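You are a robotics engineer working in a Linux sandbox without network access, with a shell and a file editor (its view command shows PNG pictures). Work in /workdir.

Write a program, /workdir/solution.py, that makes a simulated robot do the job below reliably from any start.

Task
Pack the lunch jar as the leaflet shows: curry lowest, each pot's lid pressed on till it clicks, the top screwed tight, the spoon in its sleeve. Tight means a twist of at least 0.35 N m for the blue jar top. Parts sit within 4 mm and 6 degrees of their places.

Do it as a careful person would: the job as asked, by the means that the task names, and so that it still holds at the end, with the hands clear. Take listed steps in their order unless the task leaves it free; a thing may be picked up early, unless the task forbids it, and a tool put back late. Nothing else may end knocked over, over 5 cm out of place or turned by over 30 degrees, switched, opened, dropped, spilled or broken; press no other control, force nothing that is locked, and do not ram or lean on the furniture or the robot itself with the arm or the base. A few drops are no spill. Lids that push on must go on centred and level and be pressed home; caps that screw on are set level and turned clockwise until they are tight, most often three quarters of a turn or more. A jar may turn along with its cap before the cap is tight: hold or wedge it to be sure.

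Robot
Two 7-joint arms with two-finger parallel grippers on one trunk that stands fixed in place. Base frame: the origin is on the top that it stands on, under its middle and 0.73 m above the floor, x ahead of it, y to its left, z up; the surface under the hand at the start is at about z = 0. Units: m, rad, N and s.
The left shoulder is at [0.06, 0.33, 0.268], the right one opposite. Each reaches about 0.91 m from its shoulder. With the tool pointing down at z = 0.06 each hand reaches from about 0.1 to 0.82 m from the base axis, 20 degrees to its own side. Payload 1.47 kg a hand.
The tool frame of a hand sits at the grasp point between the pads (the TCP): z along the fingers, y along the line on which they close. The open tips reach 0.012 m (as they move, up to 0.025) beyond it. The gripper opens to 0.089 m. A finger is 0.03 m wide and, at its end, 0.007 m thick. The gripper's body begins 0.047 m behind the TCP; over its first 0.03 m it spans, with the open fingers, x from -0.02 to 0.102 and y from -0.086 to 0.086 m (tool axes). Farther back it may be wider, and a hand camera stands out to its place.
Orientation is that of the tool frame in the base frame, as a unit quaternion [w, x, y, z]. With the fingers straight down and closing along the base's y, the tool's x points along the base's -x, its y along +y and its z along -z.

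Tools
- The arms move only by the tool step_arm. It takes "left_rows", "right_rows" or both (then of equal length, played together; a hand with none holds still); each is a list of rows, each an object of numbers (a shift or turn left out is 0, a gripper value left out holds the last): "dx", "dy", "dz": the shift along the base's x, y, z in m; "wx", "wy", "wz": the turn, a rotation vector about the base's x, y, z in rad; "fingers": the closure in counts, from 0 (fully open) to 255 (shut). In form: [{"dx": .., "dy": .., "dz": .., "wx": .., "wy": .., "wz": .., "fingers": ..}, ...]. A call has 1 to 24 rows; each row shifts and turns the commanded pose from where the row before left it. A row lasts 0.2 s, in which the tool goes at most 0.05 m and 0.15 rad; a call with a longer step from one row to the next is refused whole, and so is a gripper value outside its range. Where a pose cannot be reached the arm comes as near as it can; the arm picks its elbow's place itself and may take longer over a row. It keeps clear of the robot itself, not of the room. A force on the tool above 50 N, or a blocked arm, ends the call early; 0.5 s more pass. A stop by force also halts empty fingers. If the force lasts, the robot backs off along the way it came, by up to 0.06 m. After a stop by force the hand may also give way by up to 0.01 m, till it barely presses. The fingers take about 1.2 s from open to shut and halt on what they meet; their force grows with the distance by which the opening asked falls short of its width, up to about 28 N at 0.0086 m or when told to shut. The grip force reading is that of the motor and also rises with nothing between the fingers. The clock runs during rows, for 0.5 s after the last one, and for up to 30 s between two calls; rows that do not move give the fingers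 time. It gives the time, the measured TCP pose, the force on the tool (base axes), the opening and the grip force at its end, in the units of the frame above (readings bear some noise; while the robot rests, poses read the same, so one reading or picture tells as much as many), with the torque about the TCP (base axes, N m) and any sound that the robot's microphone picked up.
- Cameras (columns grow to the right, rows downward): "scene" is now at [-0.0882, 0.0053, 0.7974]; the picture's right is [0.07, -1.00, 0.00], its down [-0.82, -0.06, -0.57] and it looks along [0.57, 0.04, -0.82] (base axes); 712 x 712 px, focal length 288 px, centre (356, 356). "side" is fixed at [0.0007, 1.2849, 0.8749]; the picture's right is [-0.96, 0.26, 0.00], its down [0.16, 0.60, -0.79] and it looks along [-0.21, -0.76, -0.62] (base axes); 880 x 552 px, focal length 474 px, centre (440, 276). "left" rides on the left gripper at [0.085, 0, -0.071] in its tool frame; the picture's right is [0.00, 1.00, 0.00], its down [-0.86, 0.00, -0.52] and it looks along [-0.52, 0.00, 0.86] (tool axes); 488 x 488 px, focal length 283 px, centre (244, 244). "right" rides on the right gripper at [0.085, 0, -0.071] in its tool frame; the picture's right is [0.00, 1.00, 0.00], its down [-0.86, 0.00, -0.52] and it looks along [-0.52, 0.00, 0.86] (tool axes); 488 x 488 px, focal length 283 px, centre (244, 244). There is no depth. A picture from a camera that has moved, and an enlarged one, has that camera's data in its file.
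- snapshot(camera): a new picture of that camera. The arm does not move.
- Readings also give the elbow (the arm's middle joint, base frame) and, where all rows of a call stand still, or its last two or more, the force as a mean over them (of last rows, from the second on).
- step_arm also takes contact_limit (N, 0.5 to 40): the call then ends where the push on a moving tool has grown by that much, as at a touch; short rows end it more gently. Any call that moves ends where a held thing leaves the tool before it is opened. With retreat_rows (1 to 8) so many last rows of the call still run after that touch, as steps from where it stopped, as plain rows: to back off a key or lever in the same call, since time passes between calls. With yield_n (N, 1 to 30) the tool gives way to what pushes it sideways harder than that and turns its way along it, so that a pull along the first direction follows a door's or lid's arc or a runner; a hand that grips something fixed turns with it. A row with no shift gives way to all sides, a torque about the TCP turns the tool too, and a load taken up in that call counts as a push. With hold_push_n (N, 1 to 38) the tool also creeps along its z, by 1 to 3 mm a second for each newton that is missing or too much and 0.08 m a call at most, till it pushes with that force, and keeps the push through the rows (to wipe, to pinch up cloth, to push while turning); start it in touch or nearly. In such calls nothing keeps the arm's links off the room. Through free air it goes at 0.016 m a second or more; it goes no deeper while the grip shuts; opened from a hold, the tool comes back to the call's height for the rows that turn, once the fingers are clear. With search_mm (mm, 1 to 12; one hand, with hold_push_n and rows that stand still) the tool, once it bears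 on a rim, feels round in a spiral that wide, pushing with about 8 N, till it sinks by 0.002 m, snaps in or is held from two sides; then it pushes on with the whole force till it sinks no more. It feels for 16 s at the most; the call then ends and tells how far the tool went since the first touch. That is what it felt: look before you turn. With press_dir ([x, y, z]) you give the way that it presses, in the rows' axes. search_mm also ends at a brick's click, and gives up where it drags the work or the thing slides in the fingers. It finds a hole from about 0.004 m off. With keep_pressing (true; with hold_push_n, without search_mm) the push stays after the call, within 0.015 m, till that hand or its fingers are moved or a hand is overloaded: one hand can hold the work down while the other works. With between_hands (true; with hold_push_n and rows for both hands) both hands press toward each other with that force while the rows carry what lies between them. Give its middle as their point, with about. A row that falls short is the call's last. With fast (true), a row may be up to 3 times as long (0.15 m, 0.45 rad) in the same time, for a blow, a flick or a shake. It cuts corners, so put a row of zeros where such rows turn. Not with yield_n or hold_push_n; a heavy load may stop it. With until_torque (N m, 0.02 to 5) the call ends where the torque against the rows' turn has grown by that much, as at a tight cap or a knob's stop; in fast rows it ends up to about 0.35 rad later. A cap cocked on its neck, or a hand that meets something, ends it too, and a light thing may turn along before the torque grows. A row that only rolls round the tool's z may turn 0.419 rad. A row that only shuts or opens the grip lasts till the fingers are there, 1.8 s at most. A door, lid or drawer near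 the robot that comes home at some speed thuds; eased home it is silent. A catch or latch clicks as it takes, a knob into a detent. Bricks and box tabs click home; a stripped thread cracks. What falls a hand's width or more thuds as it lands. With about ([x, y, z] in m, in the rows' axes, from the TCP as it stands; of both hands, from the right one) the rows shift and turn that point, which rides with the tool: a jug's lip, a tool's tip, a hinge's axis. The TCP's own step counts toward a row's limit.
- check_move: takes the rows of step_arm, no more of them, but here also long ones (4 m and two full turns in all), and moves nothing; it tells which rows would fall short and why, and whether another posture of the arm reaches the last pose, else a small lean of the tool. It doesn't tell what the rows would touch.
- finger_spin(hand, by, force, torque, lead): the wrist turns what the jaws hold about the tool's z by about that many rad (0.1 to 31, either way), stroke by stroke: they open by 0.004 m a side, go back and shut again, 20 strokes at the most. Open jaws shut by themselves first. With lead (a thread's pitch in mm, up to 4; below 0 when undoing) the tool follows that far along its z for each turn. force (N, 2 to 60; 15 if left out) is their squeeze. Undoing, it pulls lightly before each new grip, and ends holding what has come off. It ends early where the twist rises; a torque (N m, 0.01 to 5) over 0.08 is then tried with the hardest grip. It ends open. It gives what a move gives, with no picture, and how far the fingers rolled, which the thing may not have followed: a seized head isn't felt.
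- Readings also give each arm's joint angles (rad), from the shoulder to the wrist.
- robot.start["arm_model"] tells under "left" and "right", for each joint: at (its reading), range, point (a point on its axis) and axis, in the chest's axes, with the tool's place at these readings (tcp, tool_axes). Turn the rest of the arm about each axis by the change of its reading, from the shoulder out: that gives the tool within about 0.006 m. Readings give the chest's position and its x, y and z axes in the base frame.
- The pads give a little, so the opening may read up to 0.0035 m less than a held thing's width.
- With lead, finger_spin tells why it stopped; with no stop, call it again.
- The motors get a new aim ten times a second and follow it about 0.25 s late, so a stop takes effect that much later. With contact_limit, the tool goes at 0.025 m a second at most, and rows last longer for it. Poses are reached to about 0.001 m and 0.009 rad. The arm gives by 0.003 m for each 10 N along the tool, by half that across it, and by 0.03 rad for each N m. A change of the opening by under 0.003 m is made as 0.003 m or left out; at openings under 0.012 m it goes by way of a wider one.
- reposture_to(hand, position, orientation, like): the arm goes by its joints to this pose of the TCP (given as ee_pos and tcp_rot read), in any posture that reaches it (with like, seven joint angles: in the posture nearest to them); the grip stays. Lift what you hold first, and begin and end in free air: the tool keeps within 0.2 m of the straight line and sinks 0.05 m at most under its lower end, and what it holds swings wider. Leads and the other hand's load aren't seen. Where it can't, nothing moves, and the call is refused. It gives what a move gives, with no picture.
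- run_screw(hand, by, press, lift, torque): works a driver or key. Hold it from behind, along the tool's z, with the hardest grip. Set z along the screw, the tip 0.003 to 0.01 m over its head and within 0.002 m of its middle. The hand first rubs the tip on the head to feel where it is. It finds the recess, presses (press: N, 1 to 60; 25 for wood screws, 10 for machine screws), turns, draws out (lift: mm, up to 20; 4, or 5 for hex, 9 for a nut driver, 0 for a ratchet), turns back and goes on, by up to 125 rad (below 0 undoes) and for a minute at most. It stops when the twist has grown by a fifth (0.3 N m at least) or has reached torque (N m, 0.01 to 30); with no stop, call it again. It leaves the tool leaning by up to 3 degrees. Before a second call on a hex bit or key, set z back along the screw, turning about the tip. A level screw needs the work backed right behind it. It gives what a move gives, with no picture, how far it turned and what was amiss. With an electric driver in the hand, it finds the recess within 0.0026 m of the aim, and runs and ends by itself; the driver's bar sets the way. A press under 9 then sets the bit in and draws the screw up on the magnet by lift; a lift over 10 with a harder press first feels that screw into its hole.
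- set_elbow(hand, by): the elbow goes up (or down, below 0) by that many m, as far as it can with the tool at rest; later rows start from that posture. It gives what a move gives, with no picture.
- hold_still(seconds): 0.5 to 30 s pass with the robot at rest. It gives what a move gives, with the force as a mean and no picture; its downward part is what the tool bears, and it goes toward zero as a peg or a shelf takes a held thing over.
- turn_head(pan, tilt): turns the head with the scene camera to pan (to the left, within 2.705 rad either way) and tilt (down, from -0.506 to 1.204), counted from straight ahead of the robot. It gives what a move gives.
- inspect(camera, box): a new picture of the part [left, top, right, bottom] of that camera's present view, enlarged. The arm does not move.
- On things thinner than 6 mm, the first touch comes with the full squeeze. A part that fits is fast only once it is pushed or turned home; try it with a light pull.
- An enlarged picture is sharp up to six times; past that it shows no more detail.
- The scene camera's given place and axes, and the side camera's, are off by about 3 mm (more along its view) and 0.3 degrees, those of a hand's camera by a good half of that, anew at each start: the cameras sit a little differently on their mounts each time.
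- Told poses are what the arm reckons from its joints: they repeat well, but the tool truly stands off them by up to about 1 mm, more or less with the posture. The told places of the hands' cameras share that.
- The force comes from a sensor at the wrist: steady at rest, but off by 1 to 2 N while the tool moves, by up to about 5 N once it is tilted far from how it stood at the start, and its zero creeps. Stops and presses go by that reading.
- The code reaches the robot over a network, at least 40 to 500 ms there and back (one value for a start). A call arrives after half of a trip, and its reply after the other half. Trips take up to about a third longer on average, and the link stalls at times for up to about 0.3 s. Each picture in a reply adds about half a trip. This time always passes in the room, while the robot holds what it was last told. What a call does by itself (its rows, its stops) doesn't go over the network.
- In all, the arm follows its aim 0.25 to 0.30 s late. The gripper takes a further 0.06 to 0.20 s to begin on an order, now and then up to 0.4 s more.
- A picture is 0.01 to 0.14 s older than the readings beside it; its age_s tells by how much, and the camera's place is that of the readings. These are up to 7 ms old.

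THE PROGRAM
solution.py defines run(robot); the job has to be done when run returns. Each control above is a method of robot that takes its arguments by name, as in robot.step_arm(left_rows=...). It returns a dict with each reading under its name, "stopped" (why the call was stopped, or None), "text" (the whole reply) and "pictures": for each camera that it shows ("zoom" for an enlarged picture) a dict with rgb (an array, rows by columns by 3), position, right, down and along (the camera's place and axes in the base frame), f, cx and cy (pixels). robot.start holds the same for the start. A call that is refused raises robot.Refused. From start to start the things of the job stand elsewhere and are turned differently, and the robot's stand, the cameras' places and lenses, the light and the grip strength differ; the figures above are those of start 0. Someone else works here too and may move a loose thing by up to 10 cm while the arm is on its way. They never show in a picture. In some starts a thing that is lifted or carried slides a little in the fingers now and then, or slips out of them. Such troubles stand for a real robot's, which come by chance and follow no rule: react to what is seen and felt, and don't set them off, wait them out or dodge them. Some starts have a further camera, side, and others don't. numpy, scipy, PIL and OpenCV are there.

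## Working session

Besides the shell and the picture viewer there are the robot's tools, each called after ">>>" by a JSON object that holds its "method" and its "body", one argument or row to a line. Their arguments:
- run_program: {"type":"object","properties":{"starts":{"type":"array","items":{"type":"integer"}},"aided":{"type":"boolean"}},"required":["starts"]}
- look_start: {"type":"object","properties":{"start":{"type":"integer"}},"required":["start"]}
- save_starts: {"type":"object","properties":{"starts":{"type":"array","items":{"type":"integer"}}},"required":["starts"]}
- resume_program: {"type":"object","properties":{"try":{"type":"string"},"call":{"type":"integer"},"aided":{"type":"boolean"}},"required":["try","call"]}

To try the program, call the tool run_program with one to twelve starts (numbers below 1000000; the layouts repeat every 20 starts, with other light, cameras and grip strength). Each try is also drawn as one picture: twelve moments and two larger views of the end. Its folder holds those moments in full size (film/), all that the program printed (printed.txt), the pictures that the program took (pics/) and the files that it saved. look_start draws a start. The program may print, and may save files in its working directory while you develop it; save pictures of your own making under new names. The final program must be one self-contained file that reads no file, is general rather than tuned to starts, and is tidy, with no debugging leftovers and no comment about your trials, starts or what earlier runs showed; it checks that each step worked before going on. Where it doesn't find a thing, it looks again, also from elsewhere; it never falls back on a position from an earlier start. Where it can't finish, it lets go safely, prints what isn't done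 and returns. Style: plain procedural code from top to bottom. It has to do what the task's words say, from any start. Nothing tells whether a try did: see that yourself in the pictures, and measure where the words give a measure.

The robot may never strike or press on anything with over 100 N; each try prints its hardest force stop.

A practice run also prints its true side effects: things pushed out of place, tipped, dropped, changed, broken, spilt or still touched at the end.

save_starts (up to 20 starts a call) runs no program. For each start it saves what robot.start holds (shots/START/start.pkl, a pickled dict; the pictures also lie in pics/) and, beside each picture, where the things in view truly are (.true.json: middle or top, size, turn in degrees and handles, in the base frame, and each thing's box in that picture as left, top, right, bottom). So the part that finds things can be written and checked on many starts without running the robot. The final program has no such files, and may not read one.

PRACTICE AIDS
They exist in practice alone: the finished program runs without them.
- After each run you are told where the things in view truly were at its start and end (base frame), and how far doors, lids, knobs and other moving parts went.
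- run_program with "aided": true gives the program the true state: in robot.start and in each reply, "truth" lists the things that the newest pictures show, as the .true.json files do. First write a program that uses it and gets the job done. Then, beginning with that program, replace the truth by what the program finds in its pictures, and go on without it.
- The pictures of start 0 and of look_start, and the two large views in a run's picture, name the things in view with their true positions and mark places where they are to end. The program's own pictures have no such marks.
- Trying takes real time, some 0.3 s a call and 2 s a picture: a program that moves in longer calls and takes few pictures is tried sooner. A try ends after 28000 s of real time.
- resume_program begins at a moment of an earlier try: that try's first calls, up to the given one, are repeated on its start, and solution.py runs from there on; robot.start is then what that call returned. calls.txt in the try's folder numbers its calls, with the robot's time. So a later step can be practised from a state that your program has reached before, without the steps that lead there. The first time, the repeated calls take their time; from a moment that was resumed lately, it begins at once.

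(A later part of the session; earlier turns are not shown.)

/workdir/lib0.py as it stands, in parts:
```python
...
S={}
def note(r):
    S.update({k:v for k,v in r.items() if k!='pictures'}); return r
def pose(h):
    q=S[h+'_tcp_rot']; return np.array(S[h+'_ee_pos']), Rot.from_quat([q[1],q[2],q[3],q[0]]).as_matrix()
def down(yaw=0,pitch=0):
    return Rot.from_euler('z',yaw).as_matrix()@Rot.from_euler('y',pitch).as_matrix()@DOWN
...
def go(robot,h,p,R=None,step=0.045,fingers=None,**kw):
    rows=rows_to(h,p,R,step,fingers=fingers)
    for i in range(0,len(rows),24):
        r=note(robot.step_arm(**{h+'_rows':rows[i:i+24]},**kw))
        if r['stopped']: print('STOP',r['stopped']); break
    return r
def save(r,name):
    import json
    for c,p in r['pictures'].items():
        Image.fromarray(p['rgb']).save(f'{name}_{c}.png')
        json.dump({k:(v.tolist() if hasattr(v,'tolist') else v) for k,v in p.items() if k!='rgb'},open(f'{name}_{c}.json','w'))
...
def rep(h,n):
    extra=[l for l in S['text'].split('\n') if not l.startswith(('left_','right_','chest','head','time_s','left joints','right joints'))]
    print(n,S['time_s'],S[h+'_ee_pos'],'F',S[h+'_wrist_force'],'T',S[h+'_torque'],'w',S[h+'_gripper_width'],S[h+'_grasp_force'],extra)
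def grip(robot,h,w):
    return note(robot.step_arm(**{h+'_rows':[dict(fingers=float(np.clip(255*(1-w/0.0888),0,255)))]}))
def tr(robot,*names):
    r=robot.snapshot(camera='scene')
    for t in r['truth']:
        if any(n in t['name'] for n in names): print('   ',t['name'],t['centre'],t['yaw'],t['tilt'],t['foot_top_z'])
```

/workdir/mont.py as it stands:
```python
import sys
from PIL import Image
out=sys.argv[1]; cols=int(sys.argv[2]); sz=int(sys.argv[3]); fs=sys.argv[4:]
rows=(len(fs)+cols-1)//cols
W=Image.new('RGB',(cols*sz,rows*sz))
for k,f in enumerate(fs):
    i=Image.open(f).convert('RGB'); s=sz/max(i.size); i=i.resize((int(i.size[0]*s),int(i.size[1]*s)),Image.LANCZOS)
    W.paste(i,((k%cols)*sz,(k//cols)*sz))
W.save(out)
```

```bash
cd /workdir; sed -e 's/"stopped in row.*got"/STOPPED/' runs/006_start0/printed.txt | grep -v '^STOP' | grep -v leaflet | head -46 | cut -c1-260; cd runs/006_start0;  python3 ../../mont.py ../../pics/m.png 4 400 yellow_above_left.png yellow_held_left.png yellow_near_left.png yellow_pot_left.png green_pot_left.png green_jar_left.png green_in_left.png green_out_left.png
```

```text
above 10.7 [0.2348, 0.25, 0.0603] F [0.4, -0.2, -0.2] T [0.01, 0.04, 0.01] w 0.0336 0.1 []
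touch 13.8 [0.2345, 0.2499, 0.0384] F [-0.1, -0.1, 2.5] T [0.02, 0.02, -0.01] w 0.0336 0.6 [STOPPED]
back 15.0 [0.2356, 0.2502, 0.0405] F [0.2, -0.2, 0.0] T [0.04, 0.03, 0.01] w 0.0336 0.1 []
grip 16.6 [0.2356, 0.2502, 0.0405] F [0.2, -0.3, 0.0] T [0.04, 0.03, 0.01] w 0.0141 28.4 []
lift 17.8 [0.2342, 0.25, 0.1095] F [0.0, -0.2, -0.6] T [0.03, -0.01, 0.0] w 0.0141 27.6 []
near 21.3 [0.2353, 0.125, 0.0871] F [0.0, -0.1, -0.7] T [0.04, 0.01, 0.0] w 0.0141 27.7 []
touch 23.4 [0.2347, 0.1247, 0.0774] F [0.1, -0.2, -0.5] T [0.03, 0.01, 0.0] w 0.0141 27.7 [STOPPED]
    yellow curry pot [0.235, 0.125, 0.032] -90.0 0 [0.012, 0.052]
    yellow pot lid [0.235, 0.124, 0.056] -90.0 1 [0.048, 0.065]
press15 26.3 [0.2366, 0.1233, 0.0742] F [-3.7, 3.9, 15.9] T [-0.42, -0.11, -0.05] w 0.0145 27.3 []
press32 28.7 [0.2378, 0.1218, 0.0739] F [-5.7, 6.5, 31.8] T [-0.17, -0.05, -0.01] w 0.0145 28.1 []
    yellow curry pot [0.238, 0.122, 0.032] -90.0 0 [0.012, 0.052]
    yellow pot lid [0.238, 0.121, 0.053] -90.0 5 [0.04, 0.066]
lift 30.5 [0.2325, 0.1288, 0.1885] F [0.0, -0.1, -0.3] T [0.02, 0.02, -0.01] w 0.0145 27.7 []
[0.09, -0.08, -0.74]
in 40.5 [0.2645, -0.0003, 0.0814] F [0.3, -0.2, -0.3] T [0.03, 0.04, 0.01] w 0.0145 27.7 [STOPPED]
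    lunch jar [0.265, -0.007, 0.064] -90.0 0 [0.012, 0.116]
    yellow curry pot [0.237, 0.122, 0.032] -90.0 0 [0.012, 0.052]
    yellow pot lid [0.265, -0.001, 0.06] -90.0 4 [0.049, 0.071]
open 42.9 [0.2653, -0.0014, 0.0824] F [-0.4, 0.8, 3.8] T [-0.05, -0.07, -0.03] w 0.0235 0.1 []
out 44.6 [0.2647, 0.0015, 0.2191] F [0.0, -0.2, -0.3] T [0.03, 0.02, 0.0] w 0.0239 0.1 []
above 50.4 [0.3703, 0.2679, 0.06] F [0.5, -0.1, -0.6] T [0.01, 0.09, 0.0] w 0.034 0.1 []
touch 53.0 [0.3706, 0.2676, 0.0385] F [0.1, -0.2, 0.9] T [0.01, 0.04, 0.01] w 0.034 0.1 [STOPPED]
back 54.0 [0.372, 0.2688, 0.0405] F [0.1, 0.1, -0.4] T [-0.02, 0.01, 0.0] w 0.034 0.1 []
grip 55.6 [0.3719, 0.2687, 0.0404] F [0.2, 0.0, -0.3] T [0.0, 0.03, 0.0] w 0.0141 27.9 []
lift 56.9 [0.3707, 0.2678, 0.1097] F [0.2, -0.2, -0.6] T [0.03, 0.02, 0.0] w 0.0141 28.0 []
near 62.0 [0.355, 0.1334, 0.0829] F [0.2, -0.3, -0.6] T [0.05, 0.03, 0.0] w 0.0141 27.5 []
touch 64.2 [0.355, 0.1332, 0.0744] F [0.2, 0.0, -0.5] T [0.01, 0.04, 0.01] w 0.0141 28.0 [STOPPED]
    green rice pot [0.355, 0.133, 0.03] 89.0 0 [0.012, 0.048]
    green pot lid [0.355, 0.133, 0.053] 39.0 2 [0.044, 0.062]
press15 67.1 [0.356, 0.1327, 0.0659] F [-0.9, 2.3, 14.6] T [0.24, 0.13, -0.01] w 0.0141 27.9 ['heard: snap']
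press32 69.6 [0.3563, 0.132, 0.0661] F [-5.0, 7.9, 30.7] T [0.26, 0.17, 0.0] w 0.0141 28.2 []
    green rice pot [0.356, 0.131, 0.03] 89.0 0 [0.012, 0.048]
    green pot lid [0.356, 0.131, 0.045] 39.0 0 [0.038, 0.052]
lift 71.5 [0.3535, 0.1358, 0.1867] F [0.1, -0.1, -3.0] T [0.02, 0.02, 0.0] w 0.0141 27.8 []
[0.09, -0.06, -2.94]
in 81.8 [0.2653, 0.0003, 0.0881] F [0.2, 0.1, -2.5] T [0.02, 0.07, 0.0] w 0.0141 28.0 [STOPPED]
    lunch jar [0.265, -0.007, 0.064] -90.0 0 [0.012, 0.116]
    green rice pot [0.266, -0.001, 0.052] 140.0 0 [0.034, 0.07]
    green pot lid [0.266, -0.001, 0.067] 90.0 0 [0.06, 0.075]
open 84.2 [0.2654, 0.0001, 0.0882] F [0.3, 0.0, -0.2] T [0.01, 0.04, 0.01] w 0.0239 0.1 []
out 85.7 [0.2646, 0.0003, 0.2196] F [-0.1, -0.1, -0.3] T [0.01, 0.01, 0.0] w 0.0239 0.0 []
above 94.2 [0.2349, -0.2681, 0.0607] F [0.1, 0.1, 0.2] T [-0.01, 0.01, 0.01] w 0.0344 0.0 []
touch 97.1 [0.2354, -0.2683, 0.0386] F [-0.2, 0.2, 1.6] T [0.03, 0.0, 0.01] w 0.0344 0.0 [STOPPED]
back 98.1 [0.2342, -0.2677, 0.0403] F [-0.1, -0.1, 0.1] T [0.02, -0.01, 0.0] w 0.0344 0.0 []
grip 99.8 [0.2345, -0.2676, 0.0404] F [0.0, -0.3, 0.1] T [0.04, 0.01, 0.0] w 0.0141 28.0 []
```

View /workdir/pics/m.png

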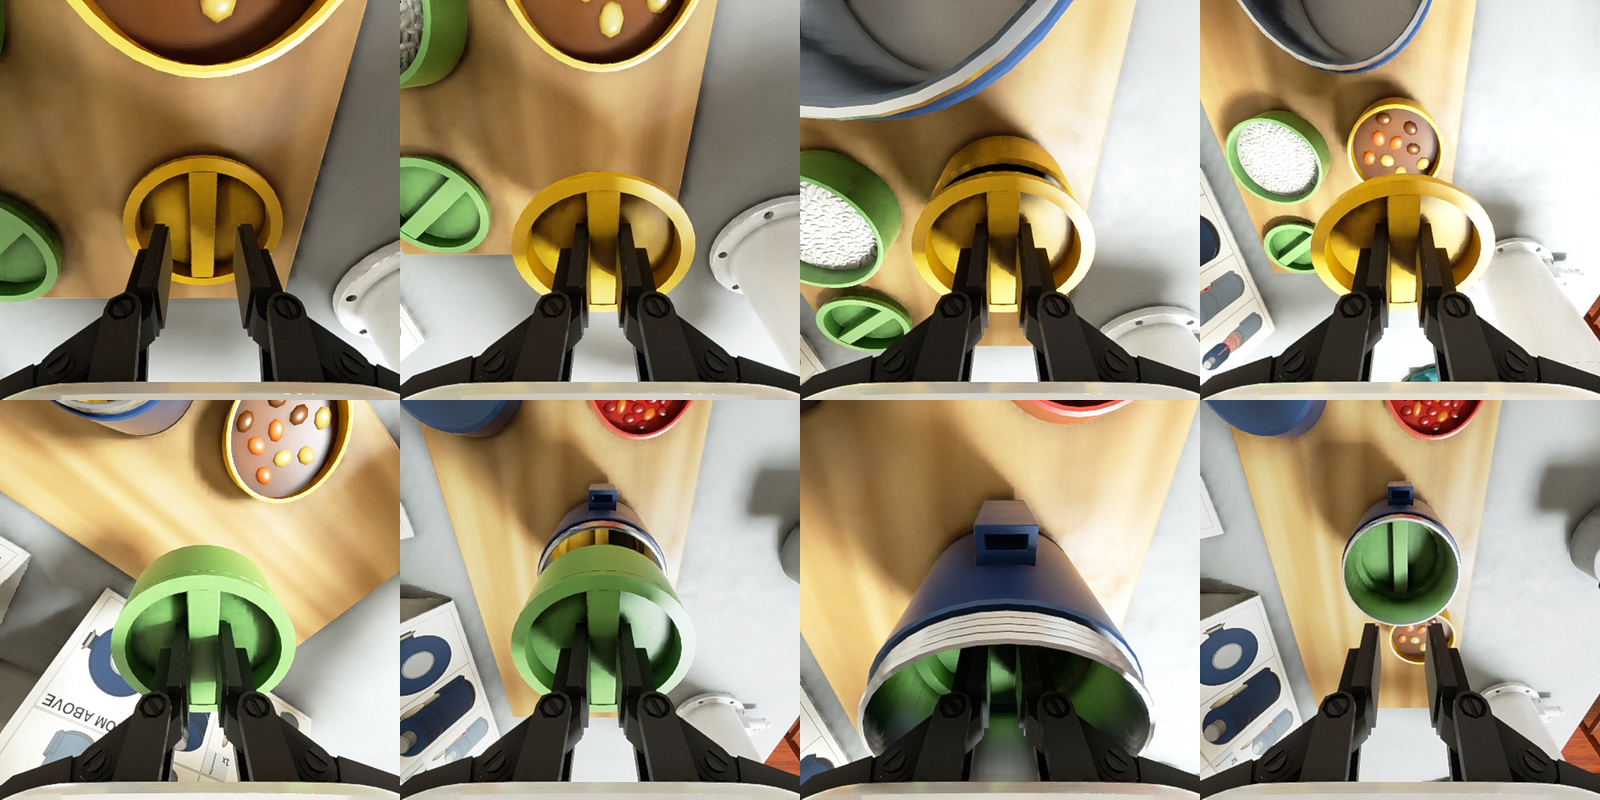

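```bash
cd /workdir; cat >> lib0.py <<'E'
def mv(robot,h,d,n=1,**kw):
    return note(robot.step_arm(**{h+'_rows':[dict(dx=d[0]/n,dy=d[1]/n,dz=d[2]/n)]*n},**kw))
E
cat lib0.py > solution.py; cat >> solution.py <<'E'
def pot(robot,h,lid,yaw,pot,top,col,jyaw,mode,off,jz):
    R=down(yaw); pot=np.array(pot)+off
    go(robot,h,[*lid,0.2],R); grip(robot,h,0.034)
    go(robot,h,[*lid,0.06],R)
    go(robot,h,[*lid,0.05],R)
    mv(robot,h,[0,0,-0.02],contact_limit=3); rep(h,'touch')
    mv(robot,h,[0,0,0.001]); rep(h,'back')
    grip(robot,h,0); rep(h,'grip')
    go(robot,h,[*lid,0.11],R)
    go(robot,h,[*pot,0.11],R)
    for z in (0.04,0.035,0.031): go(robot,h,[*pot,top+z],R); rep(h,'near')
    mv(robot,h,[0,0,-0.02],contact_limit=2); rep(h,'touch'); tr(robot,col)
    if mode==1:
        note(robot.step_arm(**{h+'_rows':[{}]*8},hold_push_n=18,yield_n=1)); rep(h,'press')
    if mode==2:
        grip(robot,h,0.022); rep(h,'open'); tr(robot,col)
        note(robot.step_arm(**{h+'_rows':[{}]*8},hold_push_n=18)); rep(h,'press')
    if mode==3:
        note(robot.step_arm(**{h+'_rows':[{}]*8},hold_push_n=18,search_mm=3)); rep(h,'press')
    tr(robot,col)
    mv(robot,h,[0,0,0.006]); rep(h,'ease')
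    grip(robot,h,0.024); p=pose(h)[0]
    go(robot,h,[p[0],p[1],top+0.004+0.0165],R); rep(h,'regrip'); grip(robot,h,0)
    go(robot,h,[*pot,0.21],R); rep(h,'lift')
    R=down(jyaw)
    go(robot,h,[0.265,0,0.21],R); go(robot,h,[0.265,0,0.19],R)
    mv(robot,h,[0,0,jz-0.19],4,contact_limit=4); rep(h,'in'); tr(robot,col,'lunch jar')
    grip(robot,h,0.019); rep(h,'open'); tr(robot,col)
    go(robot,h,[0.265,0,0.22],R); save(robot.snapshot(camera=h),col+'_out')
def run(robot):
    note(robot.start)
    note(robot.set_elbow(hand='right',by=0.1))
    go(robot,'right',[0.33,-0.3,0.3],down(-1))
    pot(robot,'left',[0.235,0.25],np.pi/2,[0.235,0.125],0.052,'yellow',np.pi/2,2,[0,-0.001],0.07)
    pot(robot,'left',[0.371,0.268],np.radians(39),[0.355,0.134],0.048,'green',np.pi/2,1,[0,-0.0015],0.11)
    go(robot,'left',[0.3,0.3,0.3],down(1))
    pot(robot,'right',[0.235,-0.268],-np.pi/2,[0.235,-0.145],0.038,'red',-np.pi/2,3,[0,-0.002],0.14)
    h='right'; R=down(-0.5); top=[0.379,-0.156]
    go(robot,h,[*top,0.22],R); grip(robot,h,0.07)
    go(robot,h,[*top,0.1],R); go(robot,h,[*top,0.085],R);  save(robot.snapshot(camera=h),'top_above')
    mv(robot,h,[0,0,-0.03],contact_limit=3); rep(h,'touch')
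    mv(robot,h,[0,0,0.005]); grip(robot,h,0); rep(h,'grip')
    go(robot,h,[*top,0.22],R); rep(h,'lift'); save(robot.snapshot(camera=h),'top_held')
    go(robot,h,[0.265,0,0.22],R); go(robot,h,[0.265,0,0.205],R);  save(robot.snapshot(camera=h),'top_over')
    mv(robot,h,[0,0,-0.06],2,contact_limit=3); rep(h,'touch'); tr(robot,'top','lunch jar')
    save(robot.snapshot(camera=h),'top_on')
E
```

```text
(no output)
```

>>> {"method": "run_program", "body": {
  "starts": [0],
  "aided": true
}}

```text
start 0: the program ran to its end; ended at 166 s after 108 calls; force stops 0; side effects: jar top is still touched; picture: runs/007_start0/film.png
truly, at the start (base frame, m): lunch jar middle [0.265, -0.007, 0.064], turned -90.0 degrees; yellow curry pot middle [0.235, 0.125, 0.032], turned -90.0 degrees; green rice pot middle [0.355, 0.134, 0.03], turned 89.0 degrees; red relish pot middle [0.235, -0.145, 0.025], turned -90.0 degrees; lunch spoon middle [0.365, -0.264, 0.076], turned -90.0 degrees; yellow pot lid middle [0.235, 0.25, 0.019], turned -90.0 degrees; green pot lid middle [0.371, 0.268, 0.019], turned 39.0 degrees; red pot lid middle [0.235, -0.268, 0.019], turned -90.0 degrees; blue jar top middle [0.379, -0.156, 0.039], turned 175.0 degrees; lunch jar leaflet middle [0.567, 0.284, 0.133], turned -92.0 degrees; hand mill leaflet middle [0.577, -0.22, 0.133], turned -90.0 degrees; beech board middle [0.3, 0.0, 0.021], turned -90.0 degrees
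truly, at the end (base frame, m): lunch jar middle [0.265, -0.007, 0.064], turned -90.0 degrees; yellow curry pot middle [0.266, -0.001, 0.04], turned -89.0 degrees; green rice pot middle [0.265, 0.001, 0.082], turned 140.0 degrees; red relish pot middle [0.233, -0.148, 0.025], turned -91.0 degrees; lunch spoon middle [0.365, -0.265, 0.076], turned -90.0 degrees; yellow pot lid middle [0.266, -0.001, 0.057], turned -90.0 degrees; green pot lid middle [0.265, 0.001, 0.097], turned 90.0 degrees; red pot lid middle [0.265, -0.003, 0.112], turned -90.0 degrees; blue jar top middle [0.265, 0.0, 0.139], turned 175.0 degrees; beech board middle [0.3, 0.0, 0.021], turned -90.0 degrees; lunch jar leaflet middle [0.567, 0.284, 0.133], turned -92.0 degrees; hand mill leaflet middle [0.577, -0.22, 0.133], turned -90.0 degrees
2347, -0.1464, 0.0688] F [0.0, 0.1, -0.2] T [-0.01, 0.01, 0.01] w 0.0141 28.2 []
touch 109.7 [0.2349, -0.1464, 0.0642] F [-0.3, 0.1, 0.0] T [0.0, -0.03, 0.0] w 0.0141 27.6 ["stopped in row 1 (right hand): the force on the tool changed by as much as was asked; the commanded pose now lies on the row's line, as far along as the tool got"]
    red relish pot [0.235, -0.146, 0.025] -90.0 0 [0.012, 0.038]
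    red pot lid [0.235, -0.147, 0.044] -90.0 0 [0.037, 0.051]
press 127.6 [0.2346, -0.1435, 0.0579] F [-0.7, -1.9, 8.3] T [0.29, 0.14, 0.03] w 0.0141 27.9 ['the right tool went since the first touch: [-0.0008, 0.0025, -0.0049]']
    red relish pot [0.235, -0.146, 0.025] -90.0 0 [0.012, 0.038]
    red pot lid [0.236, -0.145, 0.038] -90.0 4 [0.027, 0.049]
ease 129.0 [0.2337, -0.1452, 0.0608] F [0.0, 0.0, -0.2] T [0.0, 0.01, 0.0] w 0.0141 28.3 []
regrip 131.4 [0.2332, -0.1447, 0.0587] F [-0.1, -0.2, 0.0] T [0.04, 0.0, 0.01] w 0.0239 0.0 []
lift 134.5 [0.2354, -0.1467, 0.2098] F [-0.2, 0.0, -0.3] T [0.01, -0.03, 0.0] w 0.0141 27.1 []
in 140.1 [0.2648, -0.0008, 0.1395] F [0.2, -0.3, -0.1] T [0.06, 0.04, 0.01] w 0.0141 27.9 []
    lunch jar [0.265, -0.007, 0.064] -90.0 0 [0.012, 0.116]
    red relish pot [0.233, -0.148, 0.025] -91.0 0 [0.012, 0.038]
    red pot lid [0.265, -0.003, 0.117] -90.0 0 [0.11, 0.125]
    lunch jar leaflet [0.567, 0.284, 0.133] -92.0 0 [0.0, 0.265]
open 142.1 [0.2648, -0.0006, 0.1398] F [-0.1, -0.3, -0.1] T [0.05, -0.01, 0.01] w 0.0189 0.0 []
    red relish pot [0.233, -0.148, 0.025] -91.0 0 [0.012, 0.038]
    red pot lid [0.265, -0.003, 0.112] -90.0 2 [0.104, 0.12]
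touch 153.7 [0.3794, -0.1556, 0.0677] F [-0.2, -0.1, 1.3] T [-0.01, -0.03, 0.01] w 0.0699 0.1 ["stopped in row 1 (right hand): the force on the tool changed by as much as was asked; the commanded pose now lies on the row's line, as far along as the tool got"]
grip 156.9 [0.379, -0.1559, 0.0726] F [0.3, 0.3, 0.0] T [-0.03, -0.09, 0.03] w 0.0481 26.9 []
lift 158.6 [0.3793, -0.1558, 0.2191] F [0.3, -0.2, -3.0] T [0.03, 0.04, 0.0] w 0.0481 27.6 []
touch 164.9 [0.2649, 0.0002, 0.1728] F [-2.3, -1.0, -1.1] T [0.1, -0.01, -0.01] w 0.0481 27.5 ["stopped in row 2 (right hand): the force on the tool changed by as much as was asked; the commanded pose now lies on the row's line, as far along as the tool got"]
    lunch jar [0.265, -0.007, 0.064] -90.0 0 [0.012, 0.116]
    blue jar top [0.265, 0.0, 0.139] 175.0 0 [0.112, 0.165]
    lunch jar leaflet [0.567, 0.284, 0.133] -92.0 0 [0.0, 0.265]
```

```bash
cd /workdir; sed -e 's/"stopped in row.*got"/STOPPED/' runs/007_start0/printed.txt | grep -v '^STOP' | grep -v leaflet | head -48 | cut -c1-260; tail -3 runs/007_start0/calls.txt
```

```text
touch 13.8 [0.2347, 0.2493, 0.0386] F [0.2, -0.6, 1.3] T [0.01, 0.03, 0.0] w 0.0336 0.1 [STOPPED]
back 15.0 [0.2345, 0.2495, 0.0396] F [0.3, -0.2, 0.0] T [0.04, 0.04, 0.01] w 0.0336 0.0 []
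grip 16.6 [0.2346, 0.2495, 0.0397] F [0.3, -0.2, 0.1] T [0.04, 0.03, 0.01] w 0.0141 27.9 []
near 20.4 [0.2356, 0.1246, 0.0926] F [0.3, -0.2, -0.2] T [0.02, 0.06, 0.01] w 0.0141 27.8 []
near 21.4 [0.2344, 0.1243, 0.0869] F [0.1, -0.2, -0.5] T [0.05, 0.02, 0.0] w 0.0141 27.6 []
near 22.5 [0.2358, 0.1244, 0.0827] F [0.2, -0.2, -0.2] T [0.03, 0.02, 0.0] w 0.0141 28.3 []
touch 24.0 [0.2355, 0.1235, 0.0768] F [0.1, -0.1, -0.3] T [0.02, 0.03, 0.01] w 0.0145 27.8 [STOPPED]
    yellow curry pot [0.236, 0.124, 0.032] -90.0 0 [0.012, 0.052]
    yellow pot lid [0.236, 0.124, 0.057] -90.0 3 [0.048, 0.066]
open 25.7 [0.2357, 0.1235, 0.077] F [0.1, 0.0, -0.2] T [0.01, 0.02, 0.01] w 0.0221 0.1 []
    yellow curry pot [0.236, 0.124, 0.032] -90.0 0 [0.012, 0.052]
    yellow pot lid [0.236, 0.124, 0.05] -90.0 0 [0.043, 0.057]
press 29.1 [0.2369, 0.1224, 0.0686] F [-1.4, 2.5, 17.9] T [0.15, 0.1, 0.0] w 0.0185 1.2 ['heard: snap']
    yellow curry pot [0.237, 0.123, 0.032] -90.0 0 [0.012, 0.052]
    yellow pot lid [0.237, 0.123, 0.049] -90.0 0 [0.042, 0.056]
ease 30.6 [0.2365, 0.1229, 0.069] F [1.2, -1.4, 2.2] T [-0.01, 0.02, -0.01] w 0.0181 0.1 []
regrip 32.9 [0.2354, 0.124, 0.0712] F [0.2, 0.0, -0.2] T [-0.01, 0.04, 0.0] w 0.0239 0.0 []
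lift 36.1 [0.2346, 0.1237, 0.2098] F [0.3, -0.2, -3.4] T [0.03, 0.05, 0.0] w 0.0141 27.9 []
in 44.1 [0.2654, 0.0006, 0.0813] F [-0.6, -0.5, -2.2] T [0.05, -0.03, -0.01] w 0.0141 27.9 [STOPPED]
    lunch jar [0.265, -0.007, 0.064] -90.0 0 [0.012, 0.116]
    yellow curry pot [0.265, 0.0, 0.042] -89.0 0 [0.022, 0.063]
    yellow pot lid [0.265, 0.0, 0.059] -90.0 0 [0.052, 0.067]
open 45.8 [0.2657, -0.0009, 0.0821] F [0.2, -0.8, 1.7] T [0.03, -0.03, -0.02] w 0.0189 0.4 []
    yellow curry pot [0.266, -0.001, 0.04] -89.0 0 [0.02, 0.06]
    yellow pot lid [0.266, -0.001, 0.057] -90.0 0 [0.05, 0.064]
touch 56.4 [0.3709, 0.2677, 0.0385] F [0.3, -0.2, 0.8] T [0.06, 0.02, -0.01] w 0.034 0.6 [STOPPED]
back 57.4 [0.3708, 0.2677, 0.0394] F [0.0, -0.2, -0.2] T [0.03, 0.01, 0.0] w 0.034 0.1 []
grip 59.1 [0.3709, 0.2677, 0.0393] F [0.0, -0.3, -0.1] T [0.03, 0.0, 0.01] w 0.0141 28.1 []
near 63.0 [0.3544, 0.1328, 0.0879] F [0.0, -0.1, -0.3] T [0.02, 0.02, -0.01] w 0.0141 28.0 []
near 64.1 [0.3558, 0.1321, 0.0833] F [0.2, -0.4, -0.5] T [0.05, 0.04, 0.01] w 0.0141 27.6 []
near 65.1 [0.3543, 0.1334, 0.0788] F [0.1, -0.2, -0.3] T [0.03, 0.01, 0.01] w 0.0141 28.2 []
touch 66.5 [0.3547, 0.1334, 0.0726] F [0.4, -0.1, -0.3] T [0.01, 0.06, 0.01] w 0.0141 28.2 [STOPPED]
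    green rice pot [0.355, 0.133, 0.03] 89.0 0 [0.012, 0.048]
    green pot lid [0.355, 0.133, 0.054] 39.0 1 [0.045, 0.062]
press 69.5 [0.3562, 0.1317, 0.0652] F [-0.1, 0.1, 18.7] T [-0.03, -0.02, 0.0] w 0.0141 28.3 ['heard: snap']
    green rice pot [0.356, 0.132, 0.03] 89.0 0 [0.012, 0.048]
    green pot lid [0.356, 0.132, 0.045] 39.0 0 [0.038, 0.052]
ease 70.9 [0.3553, 0.1328, 0.0649] F [1.8, -1.5, 4.2] T [-0.13, -0.11, 0.01] w 0.0141 28.3 []
regrip 73.8 [0.3536, 0.1342, 0.0665] F [0.2, 0.2, -0.3] T [-0.04, 0.04, 0.01] w 0.0239 0.1 []
lift 76.9 [0.3542, 0.1328, 0.2098] F [0.3, -0.1, -2.9] T [0.0, 0.04, 0.01] w 0.0141 27.8 []
in 84.4 [0.2649, 0.0007, 0.119] F [0.0, -0.2, -2.6] T [0.02, 0.04, 0.01] w 0.0141 27.5 [STOPPED]
    lunch jar [0.265, -0.007, 0.064] -90.0 0 [0.012, 0.116]
    green rice pot [0.265, 0.001, 0.083] 140.0 1 [0.064, 0.101]
    green pot lid [0.265, 0.001, 0.098] 90.0 1 [0.09, 0.105]
open 86.3 [0.2653, 0.0004, 0.119] F [-0.1, -0.3, -0.2] T [0.04, 0.0, 0.01] w 0.0189 0.0 []
    green rice pot [0.265, 0.001, 0.082] 140.0 0 [0.064, 0.1]
    green pot lid [0.265, 0.001, 0.097] 90.0 0 [0.09, 0.104]
touch 99.7 [0.2356, -0.2676, 0.0386] F [0.0, -0.1, 1.5] T [0.05, 0.01, 0.01] w 0.034 0.1 [STOPPED]
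106 164.9 s step_arm
107 165.2 s snapshot
108 165.7 s snapshot
```

```bash
cd /workdir; cat lib0.py > solution.py; cat >> solution.py <<'E'
def pot(robot,h,lid,yaw,pot,top,col,jyaw,jz):
    R=down(yaw)
    go(robot,h,[*lid,0.2],R); grip(robot,h,0.034)
    go(robot,h,[*lid,0.06],R)
    go(robot,h,[*lid,0.0405],R)
    grip(robot,h,0)
    go(robot,h,[*lid,0.11],R)
    go(robot,h,[*pot,0.11],R)
    go(robot,h,[*pot,top+0.04],R)
    mv(robot,h,[0,0,-0.02],contact_limit=2); rep(h,'touch')
    grip(robot,h,0.028); tr(robot,col)
    note(robot.step_arm(**{h+'_rows':[{}]*8},hold_push_n=20,yield_n=1)); rep(h,'press')
    mv(robot,h,[0,0,0.01]); rep(h,'ease')
    p=pose(h)[0]
    go(robot,h,[p[0],p[1],top+0.004+0.0165],R); rep(h,'regrip'); grip(robot,h,0)
    go(robot,h,[*pot,0.21],R); rep(h,'lift')
    R=down(jyaw)
    go(robot,h,[0.265,0,0.21],R); go(robot,h,[0.265,0,0.19],R)
    mv(robot,h,[0,0,jz-0.19],4,contact_limit=3); rep(h,'in'); tr(robot,col)
    grip(robot,h,0.019)
    go(robot,h,[0.265,0,0.22],R); save(robot.snapshot(camera=h),col+'_out')
def run(robot):
    note(robot.start)
    note(robot.set_elbow(hand='right',by=0.1))
    go(robot,'right',[0.33,-0.3,0.3],down(-1))
    pot(robot,'left',[0.235,0.25],np.pi/2,[0.235,0.125],0.052,'yellow',np.pi/2,0.083)
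    pot(robot,'left',[0.371,0.268],np.radians(39),[0.355,0.134],0.048,'green',np.pi/2,0.11)
    go(robot,'left',[0.3,0.3,0.3],down(1))
    pot(robot,'right',[0.235,-0.268],-np.pi/2,[0.235,-0.145],0.038,'red',-np.pi/2,0.14)
    h='right'; R=down(0); top=[0.379,-0.156]
    go(robot,h,[*top,0.22],R); grip(robot,h,0.07)
    go(robot,h,[*top,0.1],R); go(robot,h,[*top,0.0725],R)
    grip(robot,h,0); rep(h,'grip')
    go(robot,h,[*top,0.22],R); rep(h,'lift')
    go(robot,h,[0.265,0,0.22],R); go(robot,h,[0.265,0,0.205],R);  save(robot.snapshot(camera=h),'top_over')
    mv(robot,h,[0,0,-0.06],2,contact_limit=3); rep(h,'touch'); tr(robot,'top','lunch jar')
    note(robot.step_arm(right_rows=[{}]*4,hold_push_n=5,yield_n=1)); rep(h,'seat'); tr(robot,'top','lunch jar')
    for i in range(12):
        note(robot.step_arm(right_rows=[dict(wz=-0.1)]*4,hold_push_n=5,until_torque=0.5)); rep(h,'turn%d'%i); tr(robot,'top','lunch jar')
        if S['stopped']: break
    grip(robot,h,0.07)
    mv(robot,h,[0,0,0.06],2)
E
```

```text
(no output)
```

>>> {"method": "run_program", "body": {
  "starts": [0],
  "aided": true
}}

```text
start 0: the program ran to its end; ended at 160 s after 111 calls; force stops 0; side effects: none; picture: runs/008_start0/film.png
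truly, at the start (base frame, m): lunch jar middle [0.265, -0.007, 0.064], turned -90.0 degrees; yellow curry pot middle [0.235, 0.125, 0.032], turned -90.0 degrees; green rice pot middle [0.355, 0.134, 0.03], turned 89.0 degrees; red relish pot middle [0.235, -0.145, 0.025], turned -90.0 degrees; lunch spoon middle [0.365, -0.264, 0.076], turned -90.0 degrees; yellow pot lid middle [0.235, 0.25, 0.019], turned -90.0 degrees; green pot lid middle [0.371, 0.268, 0.019], turned 39.0 degrees; red pot lid middle [0.235, -0.268, 0.019], turned -90.0 degrees; blue jar top middle [0.379, -0.156, 0.039], turned 175.0 degrees; lunch jar leaflet middle [0.567, 0.284, 0.133], turned -92.0 degrees; hand mill leaflet middle [0.577, -0.22, 0.133], turned -90.0 degrees; beech board middle [0.3, 0.0, 0.021], turned -90.0 degrees
truly, at the end (base frame, m): lunch jar middle [0.265, -0.008, 0.064], turned -91.0 degrees; yellow curry pot middle [0.265, 0.001, 0.04], turned -91.0 degrees; green rice pot middle [0.266, 0.0, 0.082], turned 140.0 degrees; red relish pot middle [0.265, 0.0, 0.117], turned -90.0 degrees; lunch spoon middle [0.365, -0.265, 0.076], turned -90.0 degrees; yellow pot lid middle [0.265, 0.001, 0.057], turned -91.0 degrees; green pot lid middle [0.266, 0.0, 0.097], turned 90.0 degrees; red pot lid middle [0.265, 0.0, 0.127], turned -90.0 degrees; blue jar top middle [0.265, -0.001, 0.136], turned -100.0 degrees; beech board middle [0.3, 0.0, 0.021], turned -90.0 degrees; lunch jar leaflet middle [0.567, 0.284, 0.133], turned -92.0 degrees; hand mill leaflet middle [0.577, -0.22, 0.133], turned -90.0 degrees
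 [0.4, 3.5, -0.5] T [0.0, 0.13, 0.07] w 0.0477 26.9 []
    lunch jar [0.265, -0.008, 0.064] -90.0 0 [0.012, 0.116]
    blue jar top [0.265, -0.001, 0.138] 83.0 0 [0.111, 0.164]
    lunch jar leaflet [0.567, 0.284, 0.133] -92.0 0 [0.0, 0.265]
turn4 142.1 [0.2648, -0.0007, 0.1718] F [0.0, 0.4, 0.3] T [0.06, 0.02, 0.04] w 0.0477 27.4 []
    lunch jar [0.265, -0.008, 0.064] -90.0 0 [0.012, 0.116]
    blue jar top [0.265, -0.001, 0.137] 60.0 0 [0.111, 0.164]
    lunch jar leaflet [0.567, 0.284, 0.133] -92.0 0 [0.0, 0.265]
turn5 144.2 [0.2647, -0.0007, 0.1716] F [-0.1, 2.5, 2.0] T [-0.01, 0.05, 0.01] w 0.0477 27.4 []
    lunch jar [0.265, -0.008, 0.064] -90.0 0 [0.012, 0.116]
    blue jar top [0.265, -0.001, 0.137] 38.0 0 [0.111, 0.164]
    lunch jar leaflet [0.567, 0.284, 0.133] -92.0 0 [0.0, 0.265]
turn6 146.3 [0.2648, -0.0006, 0.1713] F [-0.3, 1.1, 0.6] T [-0.03, -0.05, 0.06] w 0.0477 27.4 []
    lunch jar [0.265, -0.008, 0.064] -90.0 0 [0.012, 0.116]
    blue jar top [0.265, -0.001, 0.137] 15.0 0 [0.11, 0.163]
    lunch jar leaflet [0.567, 0.284, 0.133] -92.0 0 [0.0, 0.265]
turn7 148.3 [0.2648, -0.0005, 0.1711] F [0.0, 1.1, 0.6] T [0.03, 0.03, 0.04] w 0.0477 27.0 []
    lunch jar [0.265, -0.008, 0.064] -90.0 0 [0.012, 0.116]
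    blue jar top [0.265, -0.001, 0.137] -8.0 0 [0.11, 0.163]
    lunch jar leaflet [0.567, 0.284, 0.133] -92.0 0 [0.0, 0.265]
turn8 150.4 [0.2649, -0.0005, 0.1709] F [0.1, 1.5, 0.5] T [0.0, 0.04, 0.03] w 0.0477 27.4 []
    lunch jar [0.265, -0.008, 0.064] -90.0 0 [0.012, 0.116]
    blue jar top [0.265, -0.001, 0.136] -31.0 0 [0.11, 0.163]
    lunch jar leaflet [0.567, 0.284, 0.133] -92.0 0 [0.0, 0.265]
turn9 152.5 [0.2649, -0.0006, 0.1706] F [0.7, 1.5, 0.5] T [-0.02, 0.04, 0.07] w 0.0477 27.7 []
    lunch jar [0.265, -0.008, 0.064] -91.0 0 [0.012, 0.116]
    blue jar top [0.265, -0.001, 0.136] -54.0 0 [0.11, 0.163]
    lunch jar leaflet [0.567, 0.284, 0.133] -92.0 0 [0.0, 0.265]
turn10 154.5 [0.2649, -0.0008, 0.1703] F [0.4, 0.4, 0.6] T [0.04, -0.02, 0.04] w 0.0477 27.4 []
    lunch jar [0.265, -0.008, 0.064] -91.0 0 [0.012, 0.116]
    blue jar top [0.265, -0.001, 0.136] -77.0 0 [0.109, 0.162]
    lunch jar leaflet [0.567, 0.284, 0.133] -92.0 0 [0.0, 0.265]
turn11 156.6 [0.265, -0.0008, 0.1701] F [-0.2, 0.2, 0.5] T [0.01, -0.04, 0.05] w 0.0477 27.7 []
    lunch jar [0.265, -0.008, 0.064] -91.0 0 [0.012, 0.116]
    blue jar top [0.265, -0.001, 0.136] -100.0 0 [0.109, 0.162]
    lunch jar leaflet [0.567, 0.284, 0.133] -92.0 0 [0.0, 0.265]
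```

```bash
cd /workdir; sed -e 's/"stopped in row.*got"/STOPPED/' runs/008_start0/printed.txt | grep -v '^STOP' | grep -v leaflet | grep -E '^(press|in |touch|seat|turn[0-5] )|top|lunch' | head -32| cut -c1-260; tail -30 runs/008_start0/calls.txt | head -8
```

```text
touch 19.3 [0.2348, 0.1255, 0.0723] F [0.3, -1.1, -0.4] T [0.07, 0.02, 0.01] w 0.0141 28.1 []
press 24.3 [0.2361, 0.1244, 0.0683] F [-0.5, 0.4, 22.9] T [0.18, 0.02, -0.02] w 0.0225 5.5 ['heard: snap']
in 35.4 [0.2652, 0.0008, 0.1597] F [0.2, 1.7, -2.9] T [0.07, 0.06, 0.01] w 0.0141 28.1 [STOPPED]
touch 53.2 [0.3547, 0.1342, 0.0684] F [0.1, -0.2, 0.4] T [0.01, 0.02, 0.0] w 0.0141 27.8 [STOPPED]
press 57.9 [0.3556, 0.1325, 0.0637] F [-0.2, 1.1, 24.1] T [0.07, 0.06, 0.03] w 0.0288 6.7 ['heard: snap']
ease 59.5 [0.354, 0.1348, 0.065] F [0.3, 0.3, 0.5] T [0.01, 0.08, 0.01] w 0.0279 0.1 ['stopped in row 1 (left hand): the held thing left the tool; the commanded pose is now the measured one']
in 71.2 [0.2648, 0.0005, 0.1201] F [0.1, 0.1, -2.1] T [-0.01, 0.05, 0.0] w 0.0141 28.3 [STOPPED]
touch 92.3 [0.235, -0.145, 0.0585] F [-0.3, -0.3, 1.3] T [0.02, -0.06, 0.01] w 0.0141 28.3 [STOPPED]
press 97.1 [0.2364, -0.144, 0.0548] F [-0.9, -4.7, 26.2] T [-0.08, 0.04, 0.01] w 0.0239 9.4 ['heard: snap']
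in 108.5 [0.2643, -0.0004, 0.1509] F [-0.1, 0.0, -1.4] T [0.0, -0.01, 0.0] w 0.0141 28.2 [STOPPED]
touch 129.6 [0.2651, -0.0004, 0.1733] F [0.0, -0.4, -2.3] T [0.04, -0.03, 0.03] w 0.0477 27.8 [STOPPED]
    lunch jar [0.265, -0.007, 0.064] -90.0 0 [0.012, 0.116]
    blue jar top [0.265, 0.0, 0.139] 175.0 0 [0.112, 0.165]
seat 131.7 [0.2652, -0.0004, 0.1733] F [-0.9, 1.7, 1.5] T [0.04, 0.0, -0.01] w 0.0477 27.6 []
    lunch jar [0.265, -0.007, 0.064] -90.0 0 [0.012, 0.116]
    blue jar top [0.265, 0.0, 0.139] 175.0 0 [0.112, 0.165]
turn0 133.8 [0.2652, -0.0005, 0.173] F [-1.1, 2.6, 2.2] T [0.21, 0.0, 0.09] w 0.0477 28.2 []
    lunch jar [0.265, -0.007, 0.064] -90.0 0 [0.012, 0.116]
    blue jar top [0.265, 0.0, 0.138] 152.0 0 [0.112, 0.165]
turn1 135.8 [0.265, -0.0006, 0.1725] F [-0.8, 2.3, 2.7] T [0.26, -0.05, 0.08] w 0.0477 27.7 []
    lunch jar [0.265, -0.008, 0.064] -90.0 0 [0.012, 0.116]
    blue jar top [0.265, -0.001, 0.138] 129.0 0 [0.112, 0.165]
turn2 137.9 [0.2649, -0.0006, 0.1723] F [-1.0, 0.0, 3.7] T [0.03, -0.05, 0.08] w 0.0477 27.8 []
    lunch jar [0.265, -0.008, 0.064] -90.0 0 [0.012, 0.116]
    blue jar top [0.265, -0.001, 0.138] 106.0 0 [0.111, 0.164]
turn3 139.9 [0.2648, -0.0007, 0.172] F [0.4, 3.5, -0.5] T [0.0, 0.13, 0.07] w 0.0477 26.9 []
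    lunch jar [0.265, -0.008, 0.064] -90.0 0 [0.012, 0.116]
    blue jar top [0.265, -0.001, 0.138] 83.0 0 [0.111, 0.164]
turn4 142.1 [0.2648, -0.0007, 0.1718] F [0.0, 0.4, 0.3] T [0.06, 0.02, 0.04] w 0.0477 27.4 []
    lunch jar [0.265, -0.008, 0.064] -90.0 0 [0.012, 0.116]
    blue jar top [0.265, -0.001, 0.137] 60.0 0 [0.111, 0.164]
turn5 144.2 [0.2647, -0.0007, 0.1716] F [-0.1, 2.5, 2.0] T [-0.01, 0.05, 0.01] w 0.0477 27.4 []
82 129.6 s step_arm
83 129.9 s snapshot
84 131.7 s step_arm
85 132.0 s snapshot
86 133.8 s step_arm
87 134.1 s snapshot
88 135.8 s step_arm
89 136.1 s snapshot
```

```bash
cd /workdir; cat >> lib0.py <<'E'
def tr(robot,*names):
    r=robot.snapshot(camera='scene')
    print('   ',[(t['name'][-7:],t['centre'],t['yaw'],t['tilt']) for t in r['truth'] if any(t['name'].endswith(n) for n in names)])
E
cat lib0.py > solution.py; cat >> solution.py <<'E'
def run(robot):
    note(robot.start); h='right'
    grip(robot,h,0.062)
    note(robot.step_arm(right_rows=[dict(wz=0.4)]*12)); rep(h,'back')
    grip(robot,h,0)
    for i in range(24):
        note(robot.step_arm(right_rows=[dict(wz=-0.1)]*2,hold_push_n=5,until_torque=0.5)); print(i,S['right_ee_pos'],S['right_wrist_force'],S['right_torque'],S['stopped'],end=''); tr(robot,'top','lunch jar')
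        if S['stopped'] or (i>3 and S['right_torque'][2]>0.6): break
    grip(robot,h,0.07)
    mv(robot,h,[0,0,0.06],2)
E
```

```text
(no output)
```

>>> {"method": "resume_program", "body": {
  "try": "008_start0",
  "call": 109,
  "aided": true
}}

```text
start 0: the program ran to its end; ended at 208 s after 53 calls; force stops 0; side effects: none; picture: runs/009_start0/film.png
truly, at the start (base frame, m): lunch jar middle [0.265, -0.007, 0.064], turned -90.0 degrees; yellow curry pot middle [0.235, 0.125, 0.032], turned -90.0 degrees; green rice pot middle [0.355, 0.134, 0.03], turned 89.0 degrees; red relish pot middle [0.235, -0.145, 0.025], turned -90.0 degrees; lunch spoon middle [0.365, -0.264, 0.076], turned -90.0 degrees; yellow pot lid middle [0.235, 0.25, 0.019], turned -90.0 degrees; green pot lid middle [0.371, 0.268, 0.019], turned 39.0 degrees; red pot lid middle [0.235, -0.268, 0.019], turned -90.0 degrees; blue jar top middle [0.379, -0.156, 0.039], turned 175.0 degrees; lunch jar leaflet middle [0.567, 0.284, 0.133], turned -92.0 degrees; hand mill leaflet middle [0.577, -0.22, 0.133], turned -90.0 degrees; beech board middle [0.3, 0.0, 0.021], turned -90.0 degrees
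truly, at the end (base frame, m): lunch jar middle [0.266, -0.008, 0.064], turned -91.0 degrees; yellow curry pot middle [0.266, 0.001, 0.04], turned -92.0 degrees; green rice pot middle [0.266, 0.0, 0.082], turned 139.0 degrees; red relish pot middle [0.265, 0.0, 0.117], turned -91.0 degrees; lunch spoon middle [0.365, -0.265, 0.076], turned -90.0 degrees; yellow pot lid middle [0.266, 0.001, 0.057], turned -92.0 degrees; green pot lid middle [0.266, 0.0, 0.097], turned 89.0 degrees; red pot lid middle [0.265, 0.0, 0.127], turned -91.0 degrees; blue jar top middle [0.266, -0.001, 0.133], turned -15.0 degrees; beech board middle [0.3, 0.0, 0.021], turned -90.0 degrees; lunch jar leaflet middle [0.567, 0.284, 0.133], turned -92.0 degrees; hand mill leaflet middle [0.577, -0.22, 0.133], turned -90.0 degrees
0.1681] [-1.6, -1.6, 5.6] [-0.03, -0.03, 0.07] None    [('nch jar', [0.265, -0.008, 0.064], -91.0, 0), ('jar top', [0.266, -0.001, 0.134], 145.0, 0)]
10 [0.265, -0.0006, 0.168] [-1.0, 0.8, 4.1] [-0.06, -0.04, 0.08] None    [('nch jar', [0.265, -0.008, 0.064], -91.0, 0), ('jar top', [0.266, -0.001, 0.134], 134.0, 0)]
11 [0.265, -0.0006, 0.1679] [-0.6, 0.8, 4.0] [-0.07, 0.03, 0.08] None    [('nch jar', [0.265, -0.008, 0.064], -91.0, 0), ('jar top', [0.266, -0.001, 0.134], 122.0, 0)]
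12 [0.265, -0.0005, 0.1678] [-1.1, 0.7, 4.2] [-0.05, 0.02, 0.08] None    [('nch jar', [0.265, -0.008, 0.064], -91.0, 0), ('jar top', [0.266, -0.001, 0.134], 111.0, 0)]
13 [0.265, -0.0004, 0.1679] [-0.9, 0.7, 4.7] [-0.06, 0.0, 0.07] None    [('nch jar', [0.265, -0.008, 0.064], -91.0, 0), ('jar top', [0.266, -0.001, 0.134], 100.0, 0)]
14 [0.2651, -0.0004, 0.1678] [-1.1, 0.8, 4.6] [-0.06, 0.03, 0.07] None    [('nch jar', [0.265, -0.008, 0.064], -91.0, 0), ('jar top', [0.266, -0.001, 0.134], 88.0, 0)]
15 [0.2651, -0.0004, 0.1677] [-1.1, 0.7, 4.3] [-0.06, 0.01, 0.08] None    [('nch jar', [0.265, -0.008, 0.064], -91.0, 0), ('jar top', [0.266, -0.001, 0.134], 76.0, 0)]
16 [0.2652, -0.0003, 0.1675] [-1.5, -0.4, 6.1] [-0.07, 0.03, 0.07] None    [('nch jar', [0.266, -0.008, 0.064], -91.0, 0), ('jar top', [0.266, -0.001, 0.133], 65.0, 0)]
17 [0.2652, -0.0003, 0.1674] [-1.7, -0.2, 6.2] [-0.1, 0.03, 0.08] None    [('nch jar', [0.266, -0.008, 0.064], -91.0, 0), ('jar top', [0.266, -0.001, 0.133], 53.0, 0)]
18 [0.2653, -0.0003, 0.1671] [-1.0, 0.9, 4.2] [-0.09, 0.07, 0.09] None    [('nch jar', [0.266, -0.008, 0.064], -91.0, 0), ('jar top', [0.266, -0.001, 0.133], 42.0, 0)]
19 [0.2653, -0.0003, 0.1669] [-1.2, 0.6, 4.3] [-0.06, 0.01, 0.09] None    [('nch jar', [0.266, -0.008, 0.064], -91.0, 0), ('jar top', [0.266, -0.001, 0.133], 31.0, 0)]
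20 [0.2654, -0.0003, 0.1668] [-1.5, 0.7, 4.2] [-0.07, 0.0, 0.07] None    [('nch jar', [0.266, -0.008, 0.064], -91.0, 0), ('jar top', [0.266, -0.001, 0.133], 19.0, 0)]
21 [0.2655, -0.0003, 0.1667] [-1.3, 0.5, 4.5] [-0.04, 0.05, 0.08] None    [('nch jar', [0.266, -0.008, 0.064], -91.0, 0), ('jar top', [0.266, -0.001, 0.133], 8.0, 0)]
22 [0.2655, -0.0003, 0.1666] [-1.2, 0.7, 4.0] [-0.08, 0.05, 0.08] None    [('nch jar', [0.266, -0.008, 0.064], -91.0, 0), ('jar top', [0.266, -0.001, 0.133], -4.0, 0)]
23 [0.2656, -0.0004, 0.1663] [0.1, 0.7, 4.1] [-0.03, 0.08, 0.08] None    [('nch jar', [0.266, -0.008, 0.064], -91.0, 0), ('jar top', [0.266, -0.001, 0.133], -15.0, 0)]
```

```bash
cd /workdir; tail -4 runs/009_start0/calls.txt; sed -i 's/dict(wz=-0.1)\]\*2,hold_push_n=5,until_torque=0.5/dict(wz=-0.1)]*2,hold_push_n=5,until_torque=0.6/' solution.py
```

```text
159 203.8 s step_arm
160 204.2 s snapshot
161 206.4 s step_arm
162 207.7 s step_arm
```

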